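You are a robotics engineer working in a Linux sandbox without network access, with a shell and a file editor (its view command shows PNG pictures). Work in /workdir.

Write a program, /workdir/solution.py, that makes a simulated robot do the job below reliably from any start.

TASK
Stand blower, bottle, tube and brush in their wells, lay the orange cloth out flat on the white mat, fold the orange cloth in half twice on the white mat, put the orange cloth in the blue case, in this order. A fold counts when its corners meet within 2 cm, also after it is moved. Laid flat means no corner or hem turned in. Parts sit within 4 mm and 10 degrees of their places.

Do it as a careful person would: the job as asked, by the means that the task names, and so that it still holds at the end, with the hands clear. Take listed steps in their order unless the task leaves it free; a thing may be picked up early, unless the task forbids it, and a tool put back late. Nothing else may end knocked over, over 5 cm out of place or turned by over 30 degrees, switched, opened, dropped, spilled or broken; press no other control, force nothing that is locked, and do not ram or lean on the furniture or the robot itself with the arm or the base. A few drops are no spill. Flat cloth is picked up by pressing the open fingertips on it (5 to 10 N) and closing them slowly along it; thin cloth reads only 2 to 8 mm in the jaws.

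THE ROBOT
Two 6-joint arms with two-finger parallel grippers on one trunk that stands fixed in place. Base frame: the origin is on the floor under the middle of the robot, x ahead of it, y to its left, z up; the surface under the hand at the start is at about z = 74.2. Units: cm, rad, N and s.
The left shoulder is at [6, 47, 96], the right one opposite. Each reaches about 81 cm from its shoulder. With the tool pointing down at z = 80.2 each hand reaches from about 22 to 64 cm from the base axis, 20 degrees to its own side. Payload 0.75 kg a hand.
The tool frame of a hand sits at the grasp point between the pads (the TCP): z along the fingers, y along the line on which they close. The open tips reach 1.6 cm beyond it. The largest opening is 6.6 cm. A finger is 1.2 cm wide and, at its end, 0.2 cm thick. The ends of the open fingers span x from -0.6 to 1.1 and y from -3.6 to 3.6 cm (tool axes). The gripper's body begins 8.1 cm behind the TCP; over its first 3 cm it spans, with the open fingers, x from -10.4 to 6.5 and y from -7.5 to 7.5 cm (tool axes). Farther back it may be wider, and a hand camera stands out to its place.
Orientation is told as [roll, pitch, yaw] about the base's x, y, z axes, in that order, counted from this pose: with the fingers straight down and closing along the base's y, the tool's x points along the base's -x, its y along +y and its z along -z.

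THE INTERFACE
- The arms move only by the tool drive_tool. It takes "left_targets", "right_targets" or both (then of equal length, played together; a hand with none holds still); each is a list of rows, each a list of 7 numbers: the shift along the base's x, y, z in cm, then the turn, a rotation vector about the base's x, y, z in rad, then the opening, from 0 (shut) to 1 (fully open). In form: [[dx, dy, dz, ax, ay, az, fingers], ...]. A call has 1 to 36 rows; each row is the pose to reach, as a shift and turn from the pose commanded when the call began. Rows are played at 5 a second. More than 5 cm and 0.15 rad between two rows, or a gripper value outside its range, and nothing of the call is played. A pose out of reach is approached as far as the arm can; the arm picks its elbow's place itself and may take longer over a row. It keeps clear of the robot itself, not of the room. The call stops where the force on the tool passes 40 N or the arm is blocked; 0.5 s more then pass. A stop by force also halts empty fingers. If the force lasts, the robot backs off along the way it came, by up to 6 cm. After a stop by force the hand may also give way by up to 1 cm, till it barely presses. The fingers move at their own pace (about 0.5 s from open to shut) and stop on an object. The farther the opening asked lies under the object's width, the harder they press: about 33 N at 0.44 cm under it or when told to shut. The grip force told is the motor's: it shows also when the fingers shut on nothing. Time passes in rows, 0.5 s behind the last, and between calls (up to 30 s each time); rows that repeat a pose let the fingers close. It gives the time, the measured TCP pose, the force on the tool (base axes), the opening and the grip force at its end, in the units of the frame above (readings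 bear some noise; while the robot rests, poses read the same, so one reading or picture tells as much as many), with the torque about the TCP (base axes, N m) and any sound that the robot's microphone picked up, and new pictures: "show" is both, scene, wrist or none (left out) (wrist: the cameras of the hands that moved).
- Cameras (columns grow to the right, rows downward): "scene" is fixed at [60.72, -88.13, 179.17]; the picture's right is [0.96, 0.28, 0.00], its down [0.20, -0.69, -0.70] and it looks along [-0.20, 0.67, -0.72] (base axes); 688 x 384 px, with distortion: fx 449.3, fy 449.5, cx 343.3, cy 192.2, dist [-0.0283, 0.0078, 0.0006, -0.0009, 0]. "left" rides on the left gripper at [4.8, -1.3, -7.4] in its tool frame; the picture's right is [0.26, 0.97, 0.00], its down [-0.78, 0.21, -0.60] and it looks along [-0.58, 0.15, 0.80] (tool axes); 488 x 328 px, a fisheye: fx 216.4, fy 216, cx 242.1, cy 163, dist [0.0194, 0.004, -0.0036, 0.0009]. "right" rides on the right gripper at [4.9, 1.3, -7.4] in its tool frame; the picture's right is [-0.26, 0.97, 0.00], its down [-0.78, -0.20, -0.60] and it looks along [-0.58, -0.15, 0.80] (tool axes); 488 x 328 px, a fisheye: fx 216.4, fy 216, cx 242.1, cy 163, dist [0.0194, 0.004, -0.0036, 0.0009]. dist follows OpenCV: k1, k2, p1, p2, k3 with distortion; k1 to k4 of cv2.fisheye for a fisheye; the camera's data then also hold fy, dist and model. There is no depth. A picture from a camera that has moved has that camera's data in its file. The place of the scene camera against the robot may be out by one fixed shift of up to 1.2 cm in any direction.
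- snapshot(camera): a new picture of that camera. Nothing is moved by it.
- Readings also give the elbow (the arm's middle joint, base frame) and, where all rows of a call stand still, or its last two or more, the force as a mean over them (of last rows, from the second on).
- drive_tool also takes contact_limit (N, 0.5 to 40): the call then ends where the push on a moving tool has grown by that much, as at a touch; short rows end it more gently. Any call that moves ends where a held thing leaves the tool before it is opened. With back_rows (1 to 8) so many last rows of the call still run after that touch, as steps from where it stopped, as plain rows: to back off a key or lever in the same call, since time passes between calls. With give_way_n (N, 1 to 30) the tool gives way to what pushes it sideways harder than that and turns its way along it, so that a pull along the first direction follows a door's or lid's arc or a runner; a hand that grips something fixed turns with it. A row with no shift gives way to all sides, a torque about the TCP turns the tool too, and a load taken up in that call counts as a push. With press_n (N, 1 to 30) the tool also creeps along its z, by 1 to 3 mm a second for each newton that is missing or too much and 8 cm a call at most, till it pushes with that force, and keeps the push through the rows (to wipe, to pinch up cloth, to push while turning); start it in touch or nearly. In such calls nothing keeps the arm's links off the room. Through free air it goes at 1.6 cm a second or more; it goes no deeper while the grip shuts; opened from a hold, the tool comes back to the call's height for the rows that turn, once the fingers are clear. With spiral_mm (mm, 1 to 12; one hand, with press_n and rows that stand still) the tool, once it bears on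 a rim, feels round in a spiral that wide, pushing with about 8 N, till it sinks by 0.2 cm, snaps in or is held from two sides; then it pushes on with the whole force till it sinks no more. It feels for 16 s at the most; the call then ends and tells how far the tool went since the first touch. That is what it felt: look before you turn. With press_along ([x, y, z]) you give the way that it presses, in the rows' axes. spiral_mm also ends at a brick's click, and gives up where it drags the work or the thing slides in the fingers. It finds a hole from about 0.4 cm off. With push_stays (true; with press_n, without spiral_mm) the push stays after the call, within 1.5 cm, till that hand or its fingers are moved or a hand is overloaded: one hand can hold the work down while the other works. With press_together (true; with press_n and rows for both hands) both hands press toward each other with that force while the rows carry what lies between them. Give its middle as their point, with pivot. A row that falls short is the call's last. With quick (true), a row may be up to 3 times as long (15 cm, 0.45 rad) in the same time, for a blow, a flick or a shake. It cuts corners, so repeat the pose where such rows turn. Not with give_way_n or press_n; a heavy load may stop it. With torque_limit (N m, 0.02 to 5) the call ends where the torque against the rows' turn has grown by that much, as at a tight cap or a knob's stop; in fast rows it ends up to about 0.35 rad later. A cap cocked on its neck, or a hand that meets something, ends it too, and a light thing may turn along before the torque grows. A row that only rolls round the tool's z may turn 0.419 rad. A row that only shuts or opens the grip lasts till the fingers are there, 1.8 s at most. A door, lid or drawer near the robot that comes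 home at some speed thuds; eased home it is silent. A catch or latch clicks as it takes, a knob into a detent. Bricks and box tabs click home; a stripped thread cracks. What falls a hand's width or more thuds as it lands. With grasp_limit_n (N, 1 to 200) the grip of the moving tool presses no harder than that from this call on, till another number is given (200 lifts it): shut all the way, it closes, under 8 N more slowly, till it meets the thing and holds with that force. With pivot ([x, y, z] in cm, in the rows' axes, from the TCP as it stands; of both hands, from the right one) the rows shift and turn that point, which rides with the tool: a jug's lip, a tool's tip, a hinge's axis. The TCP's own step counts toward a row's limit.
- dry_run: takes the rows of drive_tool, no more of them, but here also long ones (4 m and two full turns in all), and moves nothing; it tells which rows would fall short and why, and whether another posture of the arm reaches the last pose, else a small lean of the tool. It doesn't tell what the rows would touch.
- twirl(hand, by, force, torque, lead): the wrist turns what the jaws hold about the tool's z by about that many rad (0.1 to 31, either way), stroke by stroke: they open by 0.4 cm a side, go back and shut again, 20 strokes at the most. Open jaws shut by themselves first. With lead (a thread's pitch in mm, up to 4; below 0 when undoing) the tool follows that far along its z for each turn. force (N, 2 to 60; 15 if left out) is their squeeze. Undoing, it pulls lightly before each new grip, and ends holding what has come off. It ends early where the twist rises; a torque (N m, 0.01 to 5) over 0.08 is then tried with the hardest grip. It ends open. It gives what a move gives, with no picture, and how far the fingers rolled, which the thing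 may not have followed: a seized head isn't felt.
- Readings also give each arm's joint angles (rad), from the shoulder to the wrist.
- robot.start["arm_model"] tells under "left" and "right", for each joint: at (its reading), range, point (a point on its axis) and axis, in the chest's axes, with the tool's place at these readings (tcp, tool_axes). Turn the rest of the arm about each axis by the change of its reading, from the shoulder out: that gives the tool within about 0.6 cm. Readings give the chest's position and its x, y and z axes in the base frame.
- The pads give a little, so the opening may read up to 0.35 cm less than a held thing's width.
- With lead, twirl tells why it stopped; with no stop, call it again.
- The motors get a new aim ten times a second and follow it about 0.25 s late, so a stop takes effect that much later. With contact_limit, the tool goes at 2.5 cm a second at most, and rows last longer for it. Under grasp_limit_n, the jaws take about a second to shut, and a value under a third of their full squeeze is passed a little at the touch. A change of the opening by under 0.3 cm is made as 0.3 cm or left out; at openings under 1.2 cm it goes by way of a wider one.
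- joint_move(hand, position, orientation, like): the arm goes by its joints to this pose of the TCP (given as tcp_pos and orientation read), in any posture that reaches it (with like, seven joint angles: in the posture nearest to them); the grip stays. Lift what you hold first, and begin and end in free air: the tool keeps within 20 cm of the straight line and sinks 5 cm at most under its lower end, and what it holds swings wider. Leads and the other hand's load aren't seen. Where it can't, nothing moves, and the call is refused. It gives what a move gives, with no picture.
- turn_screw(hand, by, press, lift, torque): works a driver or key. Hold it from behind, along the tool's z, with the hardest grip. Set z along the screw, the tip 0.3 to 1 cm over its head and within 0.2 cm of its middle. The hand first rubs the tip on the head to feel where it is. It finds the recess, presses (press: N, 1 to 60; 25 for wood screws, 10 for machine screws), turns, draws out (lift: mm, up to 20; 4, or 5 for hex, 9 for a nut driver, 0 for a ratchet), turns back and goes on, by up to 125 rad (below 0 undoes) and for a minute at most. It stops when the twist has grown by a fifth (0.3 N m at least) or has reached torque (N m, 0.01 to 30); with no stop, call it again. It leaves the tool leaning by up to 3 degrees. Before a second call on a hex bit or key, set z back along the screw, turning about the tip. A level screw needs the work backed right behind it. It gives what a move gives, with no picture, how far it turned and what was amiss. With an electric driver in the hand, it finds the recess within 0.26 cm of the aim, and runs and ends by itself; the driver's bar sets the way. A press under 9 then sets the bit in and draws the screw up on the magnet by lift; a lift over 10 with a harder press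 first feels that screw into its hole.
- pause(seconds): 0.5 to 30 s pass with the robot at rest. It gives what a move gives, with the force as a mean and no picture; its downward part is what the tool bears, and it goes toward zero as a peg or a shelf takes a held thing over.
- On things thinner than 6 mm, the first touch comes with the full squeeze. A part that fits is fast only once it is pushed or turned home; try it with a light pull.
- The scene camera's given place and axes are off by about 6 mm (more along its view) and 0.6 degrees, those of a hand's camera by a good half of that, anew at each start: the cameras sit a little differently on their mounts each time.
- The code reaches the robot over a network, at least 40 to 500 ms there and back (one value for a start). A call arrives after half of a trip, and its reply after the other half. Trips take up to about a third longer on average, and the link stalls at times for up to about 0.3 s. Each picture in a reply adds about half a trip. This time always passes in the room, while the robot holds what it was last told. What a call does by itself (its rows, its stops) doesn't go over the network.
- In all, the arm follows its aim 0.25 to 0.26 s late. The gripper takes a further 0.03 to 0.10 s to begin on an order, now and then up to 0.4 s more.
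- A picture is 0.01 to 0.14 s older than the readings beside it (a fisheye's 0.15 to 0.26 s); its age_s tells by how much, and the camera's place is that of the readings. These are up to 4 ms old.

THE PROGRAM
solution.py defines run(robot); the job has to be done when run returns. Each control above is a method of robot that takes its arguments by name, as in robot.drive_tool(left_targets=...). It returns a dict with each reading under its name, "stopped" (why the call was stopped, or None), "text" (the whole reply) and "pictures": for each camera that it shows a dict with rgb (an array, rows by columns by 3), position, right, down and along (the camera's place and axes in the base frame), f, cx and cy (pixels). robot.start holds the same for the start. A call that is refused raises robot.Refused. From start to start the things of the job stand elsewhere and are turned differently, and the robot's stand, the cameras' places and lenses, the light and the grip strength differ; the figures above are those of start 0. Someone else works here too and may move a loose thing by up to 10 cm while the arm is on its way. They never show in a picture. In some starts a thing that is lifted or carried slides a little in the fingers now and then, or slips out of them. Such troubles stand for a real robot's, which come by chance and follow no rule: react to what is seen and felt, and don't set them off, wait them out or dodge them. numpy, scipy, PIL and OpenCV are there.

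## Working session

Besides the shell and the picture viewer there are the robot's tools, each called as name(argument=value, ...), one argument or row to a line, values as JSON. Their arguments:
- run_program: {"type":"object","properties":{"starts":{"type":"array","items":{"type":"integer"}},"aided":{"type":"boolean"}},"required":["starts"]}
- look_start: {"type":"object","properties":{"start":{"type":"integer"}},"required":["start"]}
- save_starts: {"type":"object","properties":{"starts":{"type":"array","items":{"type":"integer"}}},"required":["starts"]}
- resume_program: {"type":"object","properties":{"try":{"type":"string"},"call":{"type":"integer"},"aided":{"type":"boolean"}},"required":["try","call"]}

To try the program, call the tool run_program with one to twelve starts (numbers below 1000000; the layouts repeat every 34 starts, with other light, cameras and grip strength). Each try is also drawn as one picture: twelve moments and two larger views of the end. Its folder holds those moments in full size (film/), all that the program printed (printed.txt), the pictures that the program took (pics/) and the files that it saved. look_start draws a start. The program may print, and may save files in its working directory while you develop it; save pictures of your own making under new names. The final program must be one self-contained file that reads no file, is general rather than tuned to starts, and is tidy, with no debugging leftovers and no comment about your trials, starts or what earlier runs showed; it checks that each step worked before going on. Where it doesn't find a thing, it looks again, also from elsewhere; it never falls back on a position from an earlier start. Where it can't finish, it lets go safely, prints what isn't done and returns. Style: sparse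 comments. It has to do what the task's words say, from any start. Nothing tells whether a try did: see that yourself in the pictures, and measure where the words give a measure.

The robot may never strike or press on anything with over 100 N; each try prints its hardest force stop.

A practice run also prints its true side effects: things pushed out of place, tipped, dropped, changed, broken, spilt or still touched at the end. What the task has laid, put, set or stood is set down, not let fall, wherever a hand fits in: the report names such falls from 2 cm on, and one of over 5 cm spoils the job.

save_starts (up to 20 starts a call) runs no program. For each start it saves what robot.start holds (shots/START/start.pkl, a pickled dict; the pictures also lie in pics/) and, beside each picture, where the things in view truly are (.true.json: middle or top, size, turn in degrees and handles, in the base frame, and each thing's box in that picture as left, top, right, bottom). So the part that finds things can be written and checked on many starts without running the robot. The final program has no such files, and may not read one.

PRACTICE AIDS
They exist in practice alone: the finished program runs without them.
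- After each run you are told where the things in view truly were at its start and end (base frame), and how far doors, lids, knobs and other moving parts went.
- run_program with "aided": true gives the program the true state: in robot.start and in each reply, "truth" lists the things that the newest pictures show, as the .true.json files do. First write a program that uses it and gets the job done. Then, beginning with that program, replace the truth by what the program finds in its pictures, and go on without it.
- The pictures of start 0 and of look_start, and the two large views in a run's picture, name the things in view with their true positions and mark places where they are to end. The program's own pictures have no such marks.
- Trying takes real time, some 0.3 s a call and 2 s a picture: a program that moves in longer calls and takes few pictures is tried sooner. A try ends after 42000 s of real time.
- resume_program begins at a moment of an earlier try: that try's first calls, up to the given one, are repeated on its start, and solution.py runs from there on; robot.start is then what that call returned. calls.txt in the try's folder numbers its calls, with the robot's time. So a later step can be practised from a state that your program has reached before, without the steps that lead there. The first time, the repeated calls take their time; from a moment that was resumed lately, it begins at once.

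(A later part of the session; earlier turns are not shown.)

```bash
cd /workdir && cat src/f_cloth.py
```

```text
# ---------------------------------------------------------------- handling cloth

FOREARM = 30.3
HAND_BALLS = np.array([(-8, 0, -11, 2.5), (-4, 0, -11, 2.5), (4.5, 0, -9, 2.5), (0, 5, -10.5, 2.5), (0, -5, -10.5, 2.5),
                       (0, 0, -12, 3.5), (0, 0, -18, 4), (0, 0, -4.5, 2.5), (0, 0, -1, 1.5)])


def arms_gap(poses):
    """How near the two hands come to each other, or to the other's forearm."""
    balls = []
    for arm, (p, R) in poses.items():
        wrist = p + R @ TIP - HAND_LENGTH * R[:, 2]
        out = wrist - arm.shoulder
        elbow = wrist - out / 2 + np.sqrt(max(FOREARM**2 - out @ out / 4, 0)) * unit(np.cross(out, np.cross(UP, out)))
        balls.append(np.r_[np.c_[p + HAND_BALLS[:, :3] @ R.T, HAND_BALLS[:, 3]], np.linspace([*wrist, 4.5], [*elbow, 4.5], 9)])
    a, b = balls
    return np.min(norm(a[:, None, :3] - b[:, :3]) - a[:, 3:] - b[:, 3])


class Grip:
    """Where the open fingertips come down on the cloth, the bearing on which they close, and how they shift meanwhile."""

    def __init__(self, point, closing, width, drift=np.zeros(3), lean=np.zeros(3), slope=0.0):
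        self.point, self.closing, self.width = at_height(point, MAT_Z), closing, width
        self.drift, self.lean, self.slope = drift, lean, slope
        self.pose = None


class ClothHands(ItemHands):
    """Looks at the cloth, pinches it and lets go of it."""

    def __init__(self, robot):
        super().__init__(robot)
        self.cloth_at = self.outline = None
        self.misses = 0
        self.wary = True

    def cloth_views(self, centre, height, dip):
        """Pictures from two sides, by both hands where both get there."""
        poses = {arm: self.viewpoint(arm, centre, height, -arm.side * np.pi / 2 - bearing(centre - arm.shoulder), 0.7, dip)
                 for arm in self.arms if abs(centre[1]) < 22}
        if poses and None not in poses.values() and arms_gap(poses) > 2:
            self.move({arm: [(at_height(arm.pose[0], max(arm.pose[0][2], 86)), arm.pose[1]), pose] for arm, pose in poses.items()},
                      dict.fromkeys(poses, 1.0), step=3.5, rest=2)
            return [self.look(arm) for arm in self.arms]
        arm = min(self.arms, key=lambda arm: norm(centre - arm.shoulder))
        return [view for swing in (0.6, -0.6) if (view := self.look_at(arm, centre, height - 5, swing + dip - 0.37))]

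    def see_cloth(self, height=37.0):
        places = [self.cloth_at] + [self.mat.point(x, y) for x, y in ((-8, 35), (0, 0), (12, 35), (-5, -30))]
        for centre in [place for place in places if place is not None]:
            try:
                outline = Outline(self.cloth_views(centre, height, 0.37), centre)
                if norm((outline.centre - centre)[:2]) > 9:
                    outline = Outline(self.cloth_views(outline.centre, height, 0.37), outline.centre)
                if not outline.whole:
                    outline = Outline(outline.views + self.cloth_views(outline.centre, height, 0.62), outline.centre)
            except Lost:
                continue
            self.cloth_at, self.outline = outline.centre, outline
            note(self, outline)  #D
            return outline
        raise Trouble("the cloth is nowhere to be seen")

    def can_take(self, arm, grip):
        pose = grip.pose = (arm.level_hand if grip.width else arm.hand)(grip.point, grip.closing, grip.lean)
        return (bool(pose) and self.room(pose) > 1 and hand_gap(pose, grip.width, self.obstacles()) > 0.5
                and arm.reaches(pose, (pose[0] + 5 * UP, pose[1])))

    def bear_down(self, rows, press=4, **options):
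        """Plays rows of (shift, opening) while the fingertips press on the table."""
        targets = {arm.name + "_targets": [[*map(float, shift), 0.0, 0.0, 0.0, float(grip)] for shift, grip in steps]
                   for arm, steps in rows.items()}
        for arm, steps in rows.items():
            arm.grip = steps[-1][1]
        return self.call("drive_tool", **targets, press_n=press, press_along=[0, 0, -1], **options)["stopped"]

    def land(self, arms, press=4):
        for _ in range(5):
            before = {arm: arm.tip[2] for arm in arms}
            self.bear_down({arm: [(np.zeros(3), arm.grip)] * 4 for arm in arms}, press)
            if all(before[arm] - arm.tip[2] < 0.04 or arm.force[2] > press + 1.5 for arm in arms):
                break

    def hover(self, grips):
        """Brings the hands over their grips and sees whether the cloth is still there."""
        if len(grips) == 1:
            self.take_turn(*grips)
        goals = {arm: (grip.pose[0] + 10 * UP, grip.pose[1]) for arm, grip in grips.items()}
        ways = [arm.sweep(arm.pose, goal, np.linspace(0.1, 0.9, 9)) for arm, goal in goals.items()]
        if len(grips) == 2 and min(arms_gap(dict(zip(goals, poses))) for poses in zip(*ways)) < 1.5:
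            self.park(*grips)
            self.move({arm: [(arm.shoulder + (aside := rot(0.4 * arm.side * UP)) @ (p - arm.shoulder) + 5 * UP, aside @ R)]
                       for arm, (p, R) in goals.items()}, step=3)
        self.move({arm: [goal] for arm, goal in goals.items()}, dict.fromkeys(grips, 1.0), step=3)
        self.wary = not (self.wary and any(self.outline.moved_in(self.look(arm)) for arm in grips))
        if not self.wary:
            raise Lost("the cloth is not where it was")

    def touch_down(self, grips, press):
        """Presses the fingertips, both bearing alike, on the cloth."""
        tips = {arm: grip.point + abs(grip.slope) * grip.width / 2 * UP for arm, grip in grips.items()}
        axes = {arm: rot(grip.slope * heading(grip.closing - np.pi / 2)) @ grip.pose[1] for arm, grip in grips.items()}

        def above(height):
            return {arm: [(tips[arm] + height * UP - axes[arm] @ TIP, axes[arm])] for arm in grips}

        for _ in range(3):
            self.move(above(2.5), {arm: grip.width / FULL_OPEN for arm, grip in grips.items()}, step=2)
            self.move(above(0.5), step=1.2)
            self.land(grips, press)
            miss = {arm: at_height(arm.tip - grip.point, 0.0) for arm, grip in grips.items()}
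            log("  down", *[np.r_[miss[a][:2], slope(a), a.tip[2], a.force[2]] for a in grips])  #D
            tilt = {arm: (arm.slope - grip.slope) * (grip.width > 0) for arm, grip in grips.items()}
            if all(abs(tilt[arm]) < 0.014 + 0.15 * abs(grip.slope) and norm(miss[arm]) < (0.4 if grip.width else 1.0) for arm, grip in grips.items()):
                return
            for arm in grips:
                tips[arm] = tips[arm] - 0.8 * miss[arm]
                axes[arm] = rot(0.8 * tilt[arm] * np.cross(UP, axes[arm][:, 1])) @ axes[arm]

    def pinch(self, grips, press=4, squeeze=15, thickness=0.07):
        self.touch_down(grips, press)
        shares = np.r_[np.linspace(0, 1, 7)[1:], 1, 1]
        for _ in range(4):
            gaps = {arm: arm.opening * (arm.opening > 1.2) for arm in grips}
            stopped = self.bear_down({arm: [(s * gaps[arm] / grip.width * grip.drift, (1 - s) * gaps[arm] / FULL_OPEN) for s in shares]
                                      for arm, grip in grips.items()}, press, grasp_limit_n=squeeze)
            log("  closing", stopped, [(a.opening, self.reading[a.name + "_grasp_force"]) for a in grips])  #D
            if not stopped:
                break
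        self.call("pause", seconds=1.0)
        rel(self, "  pinched")  #D
        if any(arm.opening < thickness for arm in grips):
            self.misses += 1
            self.unpinch(grips)
            raise Lost("the cloth did not come between the fingers")

    def unpinch(self, grips):
        """Opens the fingers on the table, so that they draw the pinched place smooth again."""
        self.land(grips, 3)
        shares = np.r_[np.linspace(0, 1, 7)[1:], 1]
        rows = {}
        for arm, grip in grips.items():
            back = -rot(UP * (arm.closing - grip.closing)) @ grip.drift
            rows[arm] = [(s * back, s * grip.width / FULL_OPEN) for s in shares]
        self.bear_down(rows, 3, grasp_limit_n=200)
        self.lift_off(grips)

    def lift_off(self, arms):
        self.move({arm: [(arm.pose[0] + 6 * UP, arm.pose[1])] for arm in arms}, step=1.5)

    def release(self, sweeps, leans=None):
        """Opens a little and smooths the pinched place down along each hand's sweep."""
        self.fingers(dict.fromkeys(sweeps, 0.3), grasp_limit_n=200)
        self.trace({arm: [(arm.tip + sweep + rise * UP, arm.closing) for rise in (0, 7)] for arm, sweep in sweeps.items()},
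                   step=1.0, leans=leans)

    def draw(self, routes, **options):
        """Moves hands that hold cloth."""
        stopped = self.trace(routes, **options)
        if stopped or any(arm.opening < 0.04 for arm in routes):
            log("  draw", stopped, [a.opening for a in routes])  #D
            raise Lost("the cloth has slipped")

    def drop_safely(self):
        """Lays down on the mat whatever cloth is still in a hand."""
        holding = [arm for arm in self.arms if arm.grip == 0 and arm.opening > 0.04]
        empty = [arm for arm in self.arms if arm not in holding]
        if empty:
            self.park(*empty)
            self.fingers(dict.fromkeys(empty, 1.0), grasp_limit_n=200)
        if holding:
            middle = np.mean([arm.tip for arm in holding], 0)
            high = max(middle[2], MAT_Z + 14)
            for x, y in ((-8, 2), (-2, 8), (0, 14)):
                place = self.mat.point(x, y * sum(arm.side for arm in holding), 1.5)
                stations = at_height(middle, high), at_height(place, high), place
                with contextlib.suppress(OutOfReach):
                    self.trace({arm: [(arm.tip + station - middle, arm.closing) for station in stations] for arm in holding})
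                    break
            else:
                self.move({arm: [(at_height(arm.pose[0], high), arm.pose[1])]
                           + [arm.radial_hand(self.mat.point(-5, 12 * arm.side, z)) for z in (14, 1.5)] for arm in holding})
            self.fingers(dict.fromkeys(holding, 0.6), grasp_limit_n=200)
            self.lift_off(holding)
            self.cloth_at = self.mat.point(-4, 0)


# ---------------------------------------------------------------- spreading the cloth

# a swing that throws the hanging cloth out behind the hands: how far they are short of their goal, and how high
SWING = (19, 31.5), (31, 31.5), (20, 25), (15, 15), (11, 11), (6, 7)
RAISING = (8, 0), (20, 0.3), (28, 0.65), (33, 1)


class Hang:
    """Where both hands are while the cloth hangs between them, to be laid down away from the robot (way 1) or towards it (-1)."""

    def __init__(self, mat, grips, turns, way):
        self.mat, self.grips, self.turns, self.way = mat, grips, turns, way
        left, right = (grip.point + grip.drift for grip in grips.values())
        self.first, self.half = (left + right) / 2, norm(left - right) / 2 - 0.5
        self.skew, self.aside = wrap(bearing(left - right) - np.pi / 2 - mat.yaw), 0.0

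    def at(self, x, z, share=1.0):
        """Each hand's point and closing, this share of the way from the grips to a hem held at x across the mat."""
        centre = at_height(self.first + share * (self.mat.point(x, self.aside) - self.first), MAT_Z + z)
        across = heading(self.mat.yaw + np.pi / 2 + (1 - share) * self.skew)
        places = {}
        for arm, grip in self.grips.items():
            inset = 1.3 + (grip.width - 0.6) * np.cos(grip.closing + self.turns[arm] - self.mat.yaw) ** 2
            places[arm] = (centre + arm.side * self.half * across - share * self.way * inset * self.mat.R[:, 0],
                           grip.closing + share * self.turns[arm])
        return places

    def poses(self, *place):
        return {arm: arm.hand(*hold) for arm, hold in self.at(*place).items()}

    def keep_off(self, balls, end):
        """Shifts the lay to the left till the right hand stays clear of these balls."""
        arm = [*self.grips][1]
        for self.aside in np.arange(0, 8, 0.5):
            holds = [(self.at(end - back * self.way, z)[arm], out) for back, z, out in ((11, 9, 0), (6, 6, 0), (0, 0, 3))]
            if all(hand_gap(arm.hand(point - out * self.mat.R[:, 1], closing), 4.0, balls) > 0 for (point, closing), out in holds):
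                return

    def gap(self):
        return min(arms_gap({arm: grip.pose for arm, grip in self.grips.items()}), arms_gap(self.poses(-16, 0)) - 4,
                   *[arms_gap(self.poses(0, z, share)) for z, share in RAISING])


class Spreader(ClothHands):
    """Hangs the cloth by its likeliest corners and lays it down, again and again, till it lies flat."""

    stale = 0  # how often a nearly flat cloth has been laid again without being turned

    def corner_grips(self, arm, outline, vertex, toward):
        """Ways to pinch a vertex. Cloth rises in a fold when the fingers close along a hem; on the bias it only shrinks."""
        width = 3.6 + 0.7 * (self.misses % 3)
        grips = []
        for way in sorted(vertex.ways, key=lambda way: -way @ toward, reverse=self.misses % 2 == 1):
            inward = np.cross(UP, way) * np.sign(cross(vertex.outward, way))
            point = vertex.point + (width / 2 + 0.7 + 1.3 / np.tan(np.clip(vertex.angle, 0.7, 1.8))) * way + 1.3 * inward
            grips += [Grip(point, bearing(way) + flip, width, width / 2 * way) for flip in (0, np.pi)]
        for skew in np.arange(1, 13) * np.pi / 6 + np.pi / 3:
            grips.append(Grip(vertex.point - 3.4 * vertex.outward, bearing(vertex.outward) + skew, 5.2))
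        for rank, grip in enumerate(grips):
            grip.rank = min(rank // 2, 3)
            if outline.depth(grip.point)[0] > 0.6 and self.case.gap(grip.point) > 4 and self.can_take(arm, grip):
                yield grip

    @staticmethod
    def twist(arm, point, closing):
        return wrap(closing - np.pi / 2 - bearing(point - arm.shoulder))

    def turns_freely(self, arm, grip, stations):
        """Whether the wrist can follow to these (point, turn)."""
        start = self.twist(arm, grip.point, grip.closing) + bearing(grip.point - arm.shoulder)
        return all(abs(start + turn - bearing(point - arm.shoulder)) < 2.65 for point, turn in [(grip.point, 0)] + stations)

    def drape(self, outline, vertex):
        """The left hand hangs the cloth by one corner and draws it out across the mat; gives whether it could."""
        arm = self.left
        end = next((p for y in np.arange(-11, 10) if norm(((p := self.mat.point(-6, y)) - arm.shoulder)[:2]) < 66), self.mat.point(-6, 10))
        start = self.mat.point(-6, min(self.mat.local(end)[1] + 55, 47))
        turn = wrap(self.mat.yaw - np.pi / 2 - bearing(vertex.outward))
        for grip, turn in itertools.product(self.corner_grips(arm, outline, vertex, -vertex.outward), (turn, turn - 2 * np.pi * np.sign(turn))):
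            early = turn - np.clip(turn, -1, 1)
            if self.turns_freely(arm, grip, [(start, early), (end, turn)]):
                break
        else:
            return False
        log("drape", outline.vertices.index(vertex), grip.rank, self.mat.local(grip.point), grip.closing, turn)  #D
        self.hover({arm: grip})
        self.pinch({arm: grip})
        early, late, way = grip.closing + early, grip.closing + turn, unit(end - start)
        self.draw({arm: [(grip.point + 12 * UP, grip.closing), (start + 42 * UP, early)]}, step=2.5)
        self.cloth_at = end - 17 * way
        self.draw({arm: [(start + 4 * way + 36 * UP, early), (start + 22 * way + 25 * UP, late),
                         (end - 7 * way + 4 * UP, late), (end + 0.6 * UP, late)]})
        self.unpinch({arm: grip})
        return True

    def lay_plan(self, outline, a, b):
        """How the left hand takes vertex a and the right hand b, or None."""
        line = b.point - a.point
        turn = wrap(self.mat.yaw - np.pi / 2 - bearing(line))
        if abs(turn) > 1.9:
            return None
        way = -np.sign(cross(line, outline.centre - a.point))
        options, turns = [], {}
        for arm, vertex in zip(self.arms, (a, b)):
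            turns[arm] = turn + np.clip(wrap(self.mat.yaw + np.arctan2(arm.side, way) - bearing(vertex.outward) - turn), -1.2, 1.2)
            stations = [(self.mat.point(x, 11 * arm.side), turns[arm]) for x in (-20, 15)]
            options.append([grip for grip in self.corner_grips(arm, outline, vertex, arm.side * line) if self.turns_freely(arm, grip, stations)][:4])
        hangs = [Hang(self.mat, dict(zip(self.arms, grips)), turns, way) for grips in itertools.product(*options)]
        return min([hang for hang in hangs if hang.gap() > 1.5], default=None,
                   key=lambda hang: sum(grip.rank for grip in hang.grips.values()) - 0.1 * min(hang.gap(), 8))

    def lay(self, hang, taut):
        """Swings the cloth out and lays it down. The hands come down inwards, which keeps the held corners from turning
        under, and then open on the mat while they draw the hem straight."""
        def along(*places, **options):
            self.draw({arm: [hang.at(*place)[arm] for place in places] for arm in self.arms}, **options)

        grips, way, across = hang.grips, hang.way, self.mat.R[:, 1]
        self.hover(grips)
        self.pinch(grips)
        self.cloth_at = self.mat.centre
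        along(*[(0, z, share) for z, share in RAISING])
        while hang.half < 17 and not taut:
            hang.half += 0.6
            along((0, 33), step=0.5)
            reached, pull = (self.left.tip - self.right.tip) @ across / 2, (self.right.force - self.left.force) @ across / 2
            log("   pull", hang.half, reached, pull)  #D
            if pull > 9 or (pull > 3 and reached < hang.half - 0.25):
                hang.half = reached - 0.5
                break
        near, far = max(STAND_X + 4.5 - self.mat.centre[0], -28), min(66.5 - self.mat.centre[0], FAR_WALL - 9)
        end = min(15, far - 1) if way > 0 else -16
        hang.keep_off(self.obstacles(), end)
        along((end - 7 * way, 31.5), rest=4)
        swing = [hang.poses(np.clip(end - back * way, near, far), z) for back, z in SWING]
        self.follow({arm: [poses[arm] for poses in swing] for arm in grips}, rest=0, quick=True)
        along((end - 2 * way, 4), (end, 2.8))
        hang.half -= 2
        along((end, 0.6), step=0.8)
        self.land(grips, 2)
        self.bear_down({arm: [(5 * share * arm.side * across, min(1, 1.5 * share) * grip.width / FULL_OPEN)
                              for share in np.r_[np.linspace(0.1, 1, 10), 1]] for arm, grip in grips.items()}, 2, grasp_limit_n=200)
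        self.lift_off(grips)

    def haul(self, outline):
        """Lifts the cloth by any place that a hand can take and brings it to the mat."""
        inside = outline.grid.xy[::14, ::14][outline.mask[::14, ::14]]
        places = sorted(at_height(inside, MAT_Z), key=lambda place: norm(place - outline.centre))
        for place, arm, swing in itertools.product(places, self.arms, (0, 0.7, -0.7, 1.4, -1.4)):
            grip = Grip(place, bearing(place - arm.shoulder) + np.pi / 2 + swing, 5.0)
            if outline.depth(place)[0] > 2 and self.can_take(arm, grip) and hand_gap(grip.pose, grip.width, self.case.spheres()) > 0.5:
                log("haul", arm.name, place)  #D
                self.hover({arm: grip})
                self.pinch({arm: grip}, press=7)
                self.draw({arm: [(place + 32 * UP, grip.closing)]})
                return self.drop_safely()
        raise Trouble("the cloth is out of reach")

    def stroke_starts(self, arm, corner, outward, inward):
        """Where the shut fingers can come down to stroke along a hem and off its corner."""
        for inset, lean, roll in itertools.product((0.9, 2.0, 3.5), (0, 0.3, -0.3), (0, np.pi)):
            start, end = (Grip(corner + inset * inward - back * outward, bearing(outward) + roll, 0.0, lean=-lean * outward)
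                          for back in (5.5, -2.0))
            if self.can_take(arm, start) and self.can_take(arm, end):
                yield start

    def smooth(self, outline):
        """Along each hem that lies short, one hand pins it while the other strokes the creases out, and then the other way round."""
        corners = outline.quad()
        for first, second in ((1, 2), (0, 3), (1, 0), (3, 2)):
            ends = dict(zip((self.right, self.left), corners[[first, second]]))
            lack, middle = SIDE - norm(corners[first] - corners[second]), corners[[first, second]].mean(0)
            if lack < 0.9:
                continue
            ways = {arm: unit(end - middle) for arm, end in ends.items()}
            starts = [self.stroke_starts(arm, end, ways[arm], unit(corners.mean(0) - middle)) for arm, end in ends.items()]
            grips = next((dict(zip(ends, pair)) for pair in itertools.product(*starts)
                          if arms_gap({arm: grip.pose for arm, grip in zip(ends, pair)}) > 2), None)
            log("  stroke", first, second, lack, bool(grips))  #D
            for pin, arm in itertools.permutations(grips or ()):
                self.wary = False
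                self.hover(grips)
                self.touch_down(grips, 2)
                self.bear_down({pin: [(np.zeros(3), 0.0)] * 4}, 14, push_stays=True)
                self.bear_down({arm: [(run * ways[arm], 0.0) for run in np.linspace(0.7, 7.5, 11)]}, 2)
                rel(self, "   stroked")  #D
                self.lift_off(grips)

    def pair_score(self, outline, a, b):
        """How much is to be gained by holding two vertices, and whether they are seen to be the ends of a straight hem."""
        line = b.point - a.point
        apart = norm(line)
        in_line = min(max(way @ line for way in a.ways), -min(way @ line for way in b.ways)) > 0.96 * apart
        hem = in_line and abs(apart - SIDE) < 2
        depths = cross(unit(line), outline.grid.xy[outline.mask] - a.point[:2])
        beyond = np.mean(depths > 0)
        score = (a.score + 0.15) * (b.score + 0.15) * np.exp(-abs(apart - SIDE) / 15 - min(beyond, 1 - beyond) / 0.25)
        if hem:
            # the swing opens what is turned in at the far end, but not along the sides
            filled = np.sum(np.abs(depths) < 24) * outline.grid.step**2 / (24 * SIDE)
            score *= 3 + 6 * min(filled, 1) ** 10
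        if apart > SIDE + 2 and outline.area > 380:
            score *= 0.25
        if abs(line @ self.mat.R[:, 1]) > 0.7 * apart:
            score *= 0.3**self.stale
        return score * (1 if beyond > 0.5 else 2), hem

    def spread_once(self, outline):
        couples = [(a, b) for a, b in itertools.permutations(outline.vertices, 2) if norm(a.point - b.point) > 15 and outline.area > 260]
        for (score, hem), a, b in sorted([(self.pair_score(outline, a, b), a, b) for a, b in couples], key=lambda option: -option[0][0]):
            hang = self.lay_plan(outline, a, b)
            if hang:
                log("lay", outline.vertices.index(a), outline.vertices.index(b), score, hem, [g.rank for g in hang.grips.values()], hang.skew, hang.way, self.stale)  #D
                if self.stale == 3:
                    hang.way = -hang.way
                self.lay(hang, hem)
                self.stale = (self.stale + 1) % 4 if outline.area > 650 and abs(hang.skew) < 0.8 else 0
                return
        vertices = outline.vertices if self.case.gap(outline.centre) > 0 else []
        for vertex in sorted(vertices, key=lambda v: -(v.score + 0.2) * norm(v.point - outline.centre) ** 2):
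            if self.drape(outline, vertex):
                return
        self.haul(outline)
```

```bash
cd /workdir && cat src/g_fold.py src/h_job.py src/z_run.py; cat e50.py
```

```text
# ---------------------------------------------------------------- folding the cloth and putting it away

# places within easy reach of both hands, for the middle of the half and the closed corner of the quarter
HALF_AT, QUARTER_AT = np.array([39.0, 5.0]), np.array([48.0, 5.0])
SLANT = 0.5  # the quarter is laid down turned by this much, which suits the reach of both


class Folder(Spreader):
    """A fold is made by hanging the cloth from its middle line and laying it down, which lines the halves up by itself."""

    def middle_grips(self, hems, fold):
        """The left hand's grips on the middle line of the half, one for a ridge and one at the first fold; or None."""
        inward = unit(fold - hems)
        ridge, end = (Grip(point, bearing(inward) + np.pi / 2, width) for point, width in ((hems + 5.5 * inward, 6.5), (fold - 2.2 * inward, 6.5)))
        away = attitude(bearing(inward), -0.3)
        ridge.pose = ridge.point - away @ TIP, away
        return (ridge, end) if self.left.reaches(ridge.pose) and self.can_take(self.left, end) else None

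    def first_fold(self, outline):
        near_right, far_right, far_left, near_left = outline.quad()
        middles = (near_left + far_left) / 2, (near_right + far_right) / 2
        across, way = unit(middles[0] - middles[1]), self.mat.R[:, 0]
        grips = {arm: Grip(middle - 2 * arm.side * across, bearing(across) - arm.side * np.pi / 2, 4.0) for arm, middle in zip(self.arms, middles)}
        if not all(self.can_take(arm, grip) for arm, grip in grips.items()):
            raise OutOfReach("the cloth's sides are out of reach")
        self.hover(grips)
        self.pinch(grips)
        self.cloth_at = self.mat.point(*np.clip(self.mat.local(HALF_AT), (-11.5, -1.5), (4, 3.8)))
        first, end = (self.left.tip + self.right.tip) / 2, self.cloth_at + 6 * way
        offsets = {arm: 0.98 * at_height(arm.tip - first, 0.0) for arm in grips}
        turn = wrap(bearing(way) + np.pi / 2 - bearing(across))

        def along(*places, **options):
            self.draw({arm: [(at_height(point, MAT_Z + z) + rot(UP * share * turn) @ offsets[arm], grip.closing + share * turn)
                             for point, z, share in places] for arm, grip in grips.items()}, step=1.5, **options)

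        along((first, 17, 0), (end - 20 * way, 17, 1), rest=4)
        rel(self, "  hang")  #D
        along(*[(end - back * way, z, 1) for back, z in ((18.4, 14), (14, 11), (4, 4), (0, 1.1))])
        rel(self, "  down")  #D
        self.release(dict.fromkeys(grips, 4 * way))

    def take_by_flanks(self, point, inward):
        """The right hand leans in over the hems and shuts on the ridge; where its top wedges between the jaws, it shuts again aslant."""
        arm, closing, leans = self.right, bearing(inward) + np.pi / 2, {self.right: 0.7 * inward}
        self.go(arm, *[arm.hand(point - back * inward + z * UP, closing, leans[arm]) for back, z in ((6, 12), (3.5, 4))], grip=4.6 / FULL_OPEN)
        self.trace({arm: [(point - 1.5 * inward + 1.5 * UP, closing)]}, step=1.0, leans=leans)
        for aside in (0, 0.7, -0.7):
            self.trace({arm: [(point + aside * heading(closing) + 0.8 * UP, closing)]}, step=0.8, leans=leans)
            self.fingers({arm: 0.0}, rows=5, grasp_limit_n=200)
            self.call("pause", seconds=0.5)
            log(" shut", arm.opening, arm.tip - point); relu(self, " shut", inward); wide(self, "shut", arm)  #D
            if arm.opening < 0.55:
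                break
            self.fingers({arm: 0.3})
        if not 0.2 < arm.opening < 0.55:
            self.fingers({arm: 0.6})
            self.lift_off(self.arms)
            raise Lost("the ridge did not come between the fingers")

    def second_fold(self, outline):
        """The left hand pushes both layers up into a ridge and holds it for the right one, then takes its other end."""
        left, right = self.arms
        near_right, far_right, far_left, near_left = outline.quad()
        hems, fold = (near_left + near_right) / 2, (far_left + far_right) / 2
        if not (grips := self.middle_grips(hems, fold)):
            raise OutOfReach("the cloth's middle is out of reach")
        ridge, end = grips
        inward, back = unit(fold - hems), heading(ridge.closing)
        self.hover({left: end if V.get("tent") else ridge})
        relu(self, " half", inward)  #D
        for grip, gap in ((end, V.get("tent", 1.3)), (ridge, V.get("stop", 2.0)))[0 if V.get("tent") else 1:]:
            self.touch_down({left: grip}, 9)
            self.bear_down({left: [(np.zeros(3), width / FULL_OPEN) for width in np.r_[np.linspace(grip.width, gap, 7)[1:], gap]]}, 9, grasp_limit_n=200)
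            relu(self, " ridge", inward); wide(self, "ridge", left)  #D
            if grip is end:
                self.fingers({left: 0.55})
                self.lift_off([left])
                self.go(left, (ridge.pose[0] + 6 * UP, ridge.pose[1]), grip=1.0)
                wide(self, "tent", left)  #D
        self.take_by_flanks(hems + 2.2 * inward + (left.tip - ridge.point) @ back * back, inward)
        self.go(left, (left.pose[0] + UP + 0.5 * inward, left.pose[1]), step=0.8)
        self.go(left, (left.pose[0] + 4 * UP + 3 * inward, left.pose[1]), (end.pose[0] + 5 * UP, end.pose[1]), grip=1.0, step=1.5)
        wide(self, "over", left)  #D
        if V.get("flank", 1):
            self.lower(left, end.pose, (2, V.get("h", 0.8)))
            self.fingers({left: 0.0}, rows=6, grasp_limit_n=200)
            self.call("pause", seconds=0.5)
        else:
            self.pinch({left: end}, press=7, squeeze=200)
        relu(self, " end", inward); wide(self, "end", left)  #D
        first, span = at_height(left.tip, MAT_Z), at_height(right.tip - left.tip + 0.3 * inward, 0.0)
        turn = rot(UP * (self.mat.yaw + SLANT - bearing(inward)))
        self.draw({left: [(first + 16 * UP, ridge.closing)], right: [(first + span + 16 * UP, ridge.closing)]}, step=1.5, leans={right: 0.7 * inward})
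        relu(self, " up", inward)  #D
        self.lay_quarter(turn @ span, turn @ inward, turn @ back)

    def lay_quarter(self, span, inward, back):
        end = self.mat.point(*np.clip(self.mat.local(QUARTER_AT), (-1, -4), (9, 4)))
        self.cloth_at, leans = end + span / 2 + 6 * back, {self.right: 0.7 * inward}

        def along(*places, **options):
            self.draw({arm: [(point + way * back + z * UP, bearing(back)) for way, z in places] for arm, point in zip(self.arms, (end, end + span))},
                      step=1.5, leans=leans, **options)

        along((22, 17), rest=4)
        relu(self, " hang", inward); wide(self, "hang", self.right)  #D
        along((20.5, 14), (16, 11), (6, 4.2), (0, 1.2))
        relu(self, " down", inward); wide(self, "down", self.right); log([(a.tip[2] - MAT_Z, a.q[4]) for a in self.arms])  #D
        self.fingers(dict.fromkeys(self.arms, 0.3), grasp_limit_n=200)
        self.trace({arm: [(point - way * back + z * UP, bearing(back)) for way, z in V.get("arc", ((0, 2.6), (1, 2.6), (2.2, 1.8), (2.8, 0.5), (2.8, 7)))]
                    for arm, point in zip(self.arms, (end, end + span))}, step=0.7, leans=leans)
        relu(self, " free", inward)  #D

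    def in_case(self, outline):
        return np.abs(self.case.local(outline.points)[:, :2]).max() < Case.HALF

    def stow(self, outline):
        """The inner finger holds the layers down while the outer one rolls the fold up; the cloth is then drawn in over the wall."""
        arm, back = self.right, self.case.R[:, 1]
        near_right, far_right, far_left, near_left = outline.quad(self.mat.yaw + SLANT)
        inward = unit(near_left + far_left - near_right - far_right)
        grip = Grip((near_right + far_right) / 2 + 1.6 * inward, bearing(inward), 5.8, 2.9 * inward, slope=0.03)
        if not self.can_take(arm, grip):
            raise OutOfReach("the folded cloth is out of reach")
        self.hover({arm: grip})
        self.pinch({arm: grip}, press=5, squeeze=200, thickness=0.25)
        u = np.cross(inward, UP); relu(self, " pinch", u); wide(self, "stow", arm)  #D

        def past_wall(*places):
            return {arm: [(self.case.point(0, Case.HALF - way, Case.FLOOR + z), bearing(back)) for way, z in places]}

        self.draw({arm: [(arm.tip + inward + 7.5 * UP, grip.closing)]}, step=1.2)
        relu(self, " raised", u)  #D
        rough = Case.guess(self.scene(), self.mat)
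        log("  case off", rough and rough.place - self.case.place)  #D
        if rough and norm(rough.centre - self.case.centre) > 2:
            self.place_case(rough)
        self.cloth_at = self.case.point(0, 0, Case.FLOOR)
        self.draw(past_wall((-5, 7.5)), step=1.2)
        relu(self, " dragged", self.mat.R[:, 0]); wide(self, "dragged", arm)  #D
        self.draw(past_wall((0, 8.5), (5, 8), (11, 5.5)), step=1.2)
        relu(self, " over", self.mat.R[:, 0])  #D
        self.draw(past_wall((15, 2)), step=1.2, leans={arm: 0.5 * back})
        self.release({arm: 2.5 * (UP - back)}, {arm: 0.5 * back})


# ---------------------------------------------------------------- the job

ROUNDS = 45


class Job(Folder):
    def __init__(self, robot):
        super().__init__(robot)
        self.cloth_state = "not laid flat, folded or in the case"

    def pack_items(self):
        self.locate_case()
        for item in self.items:
            self.pack(item)
            log("PACKED", item.name, self.reading["t"])  #D
        self.heap = self.heap[:0]

    def next_step(self, outline, folds, last):
        """What to do with the cloth as it is seen now, and with how many sound folds that leaves it."""
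        if folds and outline.is_folded(folds):
            return (self.second_fold, 2) if folds == 1 else (self.stow, 2)
        square = outline.area > 760 and outline.sides().min() > 25 and abs(wrap(outline.yaw() - self.mat.yaw)) < 0.4
        if square and np.abs(self.mat.local(outline.points)).max() < MAT_HALF + 0.3:
            if last != self.smooth and outline.sides().min() < SIDE - 0.9:
                return self.smooth, 0
            if outline.is_folded(0):
                return self.first_fold, 1
        return self.spread_once, 0

    def pack_cloth(self):
        """Where a step has gone wrong it is tried again, or the cloth is spread anew."""
        folds, last, stuck = 0, None, False
        for _ in range(ROUNDS):
            if folds == 2:
                self.park(self.left)
                self.locate_case()
            outline = self.see_cloth(37 - 5 * folds)
            log("   shape", folds, outline.sides(), *outline.dents(), "CALL", self.ncalls); rel(self, "   true")  #D
            if folds == 2 and self.in_case(outline) and outline.is_folded(2):
                self.cloth_state = None
                return
            step, after = (self.spread_once, 0) if stuck else self.next_step(outline, folds, last)
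            log("STEP", step.__name__)  #D
            folds, stuck = min(folds, after), False
            self.cloth_state = ("not laid flat, folded or in the case", "not folded twice or in the case", "not in the case")[folds]
            try:
                step(outline)
                folds, last = after, step
            except (Lost, OutOfReach) as trouble:
                log("LOST", repr(trouble), traceback.format_exc()[-300:] if isinstance(trouble, OutOfReach) else "")  #D
                stuck = isinstance(trouble, OutOfReach)
                self.drop_safely()
        raise Trouble("the cloth does not come right")

    def let_go_of_all(self):
        if self.held:
            self.rid_hand()
        self.drop_safely()
        self.park(*self.arms)

    def undone(self):
        missing = [f"the {item.name} is not in its well" for item in self.items if item not in self.packed]
        return missing + [f"the cloth is {self.cloth_state}"] * bool(self.cloth_state)


def run(robot):
    job = Job(robot)
    try:
        job.calibrate()
        job.pack_items()
        job.pack_cloth()
        job.park(*job.arms)
    except Trouble as trouble:
        print(f"Stopped: {trouble}. Not done: {'; '.join(job.undone()) or 'nothing'}.")
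        try:
            job.let_go_of_all()
        except Trouble as further:
            print(f"The hands could not be cleared: {further}.")
def absu(c,tag,o,u):
    if not truth(c,'cloth'): return
    v=np.cross(UP,u); A=np.array([u,v,UP]).T
    log(f'{tag:8}',' '.join('%d:(%.1f %.1f %.1f)'%(i,*p) for i,p in enumerate((cc(c)-o)@A)),'max',round(float(pairs(c).max()),1),[a.opening for a in c.arms],'R (%.1f %.1f %.1f)'%tuple((c.right.tip-o)@A),'top',truth(c,'cloth')['top_z'])
def fold2(c,ol):
    A,B=c.arms
    nr,fr,fl,nl=ol.quad(); v=unit(nl+fl-nr-fr); u=np.cross(v,UP); say=lambda t: absu(c,t,nr,u); say('half')
    cw=V.get('cw',3.6); g=Grip(fr-V.get('ci',1.6)*u+V.get('cy',1.8)*v,bearing(u),cw,lean=-.7*v); assert c.can_take(A,g)
    c.hover({A:g}); c.pinch({A:g},5,200); say('pinched'); home=at_height(A.tip,MAT_Z); lift=V.get('lift',4.5)
    c.go(A,(g.pose[0]+lift*UP-.8*u,g.pose[1]),step=1); say('lifted')
    tilt=V.get('tilt',.8); R0=B.hand(nr,bearing(v),tilt*v)[1]; x0=(A.tip-nr)@u; d=V.get('d',2.3); z0=V.get('z0',.3); x1=V.get('x1',2.3)
    def at(x,y,z,roll,w=6.6): return finger_pose(nr+x*u+y*v+z*UP,rot(-roll*R0[:,2])@R0,-1,w)
    c.go(B,at(x0,-5,10,.8),at(x0,-2,3,.8),grip=1.); c.go(B,at(x0,-.5,1,.8),step=1); wide(c,'front',B)
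    c.go(B,at(x0,d,z0,.8),step=.8); wide(c,'in',B); say('in')
    glide(c,{B:[at(x0-4,d,z0,0)]},step=.7); wide(c,'rolled',B); c.go(A,(g.pose[0]+V.get('low',2)*UP+.5*u,g.pose[1]),step=1); say('rolled')
    for x in (6,4,x1): glide(c,{B:[at(x,d,z0,0)]},step=.6); wide(c,f'trace {x}',B); say('trace')
    c.follow({B:[at(x1,d,z0+1.2*s,0,6.6*(1-s)) for s in np.linspace(0,1,9)[1:]]},{B:0.},rest=2,grasp_limit_n=200); c.call('pause',seconds=.5); say('shut'); wide(c,f'shut {B.opening}',B)
    P={A:home,B:at_height(B.tip,MAT_Z)}; P[B]=P[B]+V.get('slack',.3)*u
    def pose(y,z,s,x=0): return {A:A.hand(P[A]+y*v+z*UP+x*u,bearing(u),-(.7+.12*s)*v),B:B.hand(P[B]+y*v+z*UP+x*u,bearing(v),(1-s)*tilt*v+s*V.get('lx',.3)*u)}
    def lay(*places,**k):
        ps=[pose(*p) for p in places]; log('  gaps',np.array([arms_gap(p) for p in ps]),np.array([(q[4] if (q:=B.inverse(*p[B])) is not None else np.nan) for p in ps]))
        glide(c,{a:[p[a] for p in ps] for a in c.arms},**k)
    lay((-1,7,.2),(-2.5,17,.5),rest=3); say('up'); snap(c,'up',B)
    o=cc(c); goal=o[[1,2]].mean(0); y=(goal-P[B])@v-V.get('short',1.6); x=np.clip((goal-o[[0,3]].mean(0))@u,-2,2)
    lay((y-10,13.5,.8,x/2),(y-4,9,1,x),(y-1,4.5,1,x)); say('over'); wide(c,'over',B)
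    lay((y,2.5,1,x),(y,.8,1,x),step=.8); say('down'); wide(c,'down',B); wide(c,'down',A)
    c.fingers({A:.35},grasp_limit_n=200); c.go(A,(A.pose[0]+4*v+2*u,A.pose[1]),(A.pose[0]+7*v+3*u+7*UP,A.pose[1]),step=1); say('A free')
    c.fingers({B:.3},grasp_limit_n=200); c.go(B,(B.pose[0]+3.5*v,B.pose[1]),(B.pose[0]+3.5*v+7*UP-2*u,B.pose[1]),step=1); say('free')
    c.cloth_at=goal+7*u-7*v
def run(robot):
    e=Exp(robot,'/workdir/runs/029_start3/packed'); V.update(popq()); log('SEEN 0 VARIANT',V)
    def show(c):
        o=seen(c,27); SNAPS.append(draw_note(NOTES[-1],0,210,14,o)); sheet(SNAPS,'sheet.png',6); return o
    def body(c):
        c.cloth_at=c.mat.point(2,0); c.first_fold(c.see_cloth()); ol=c.see_cloth(32); log('CALL',c.ncalls)
        fold2(c,ol); o=show(c)
    record(e.c,robot,body)
```

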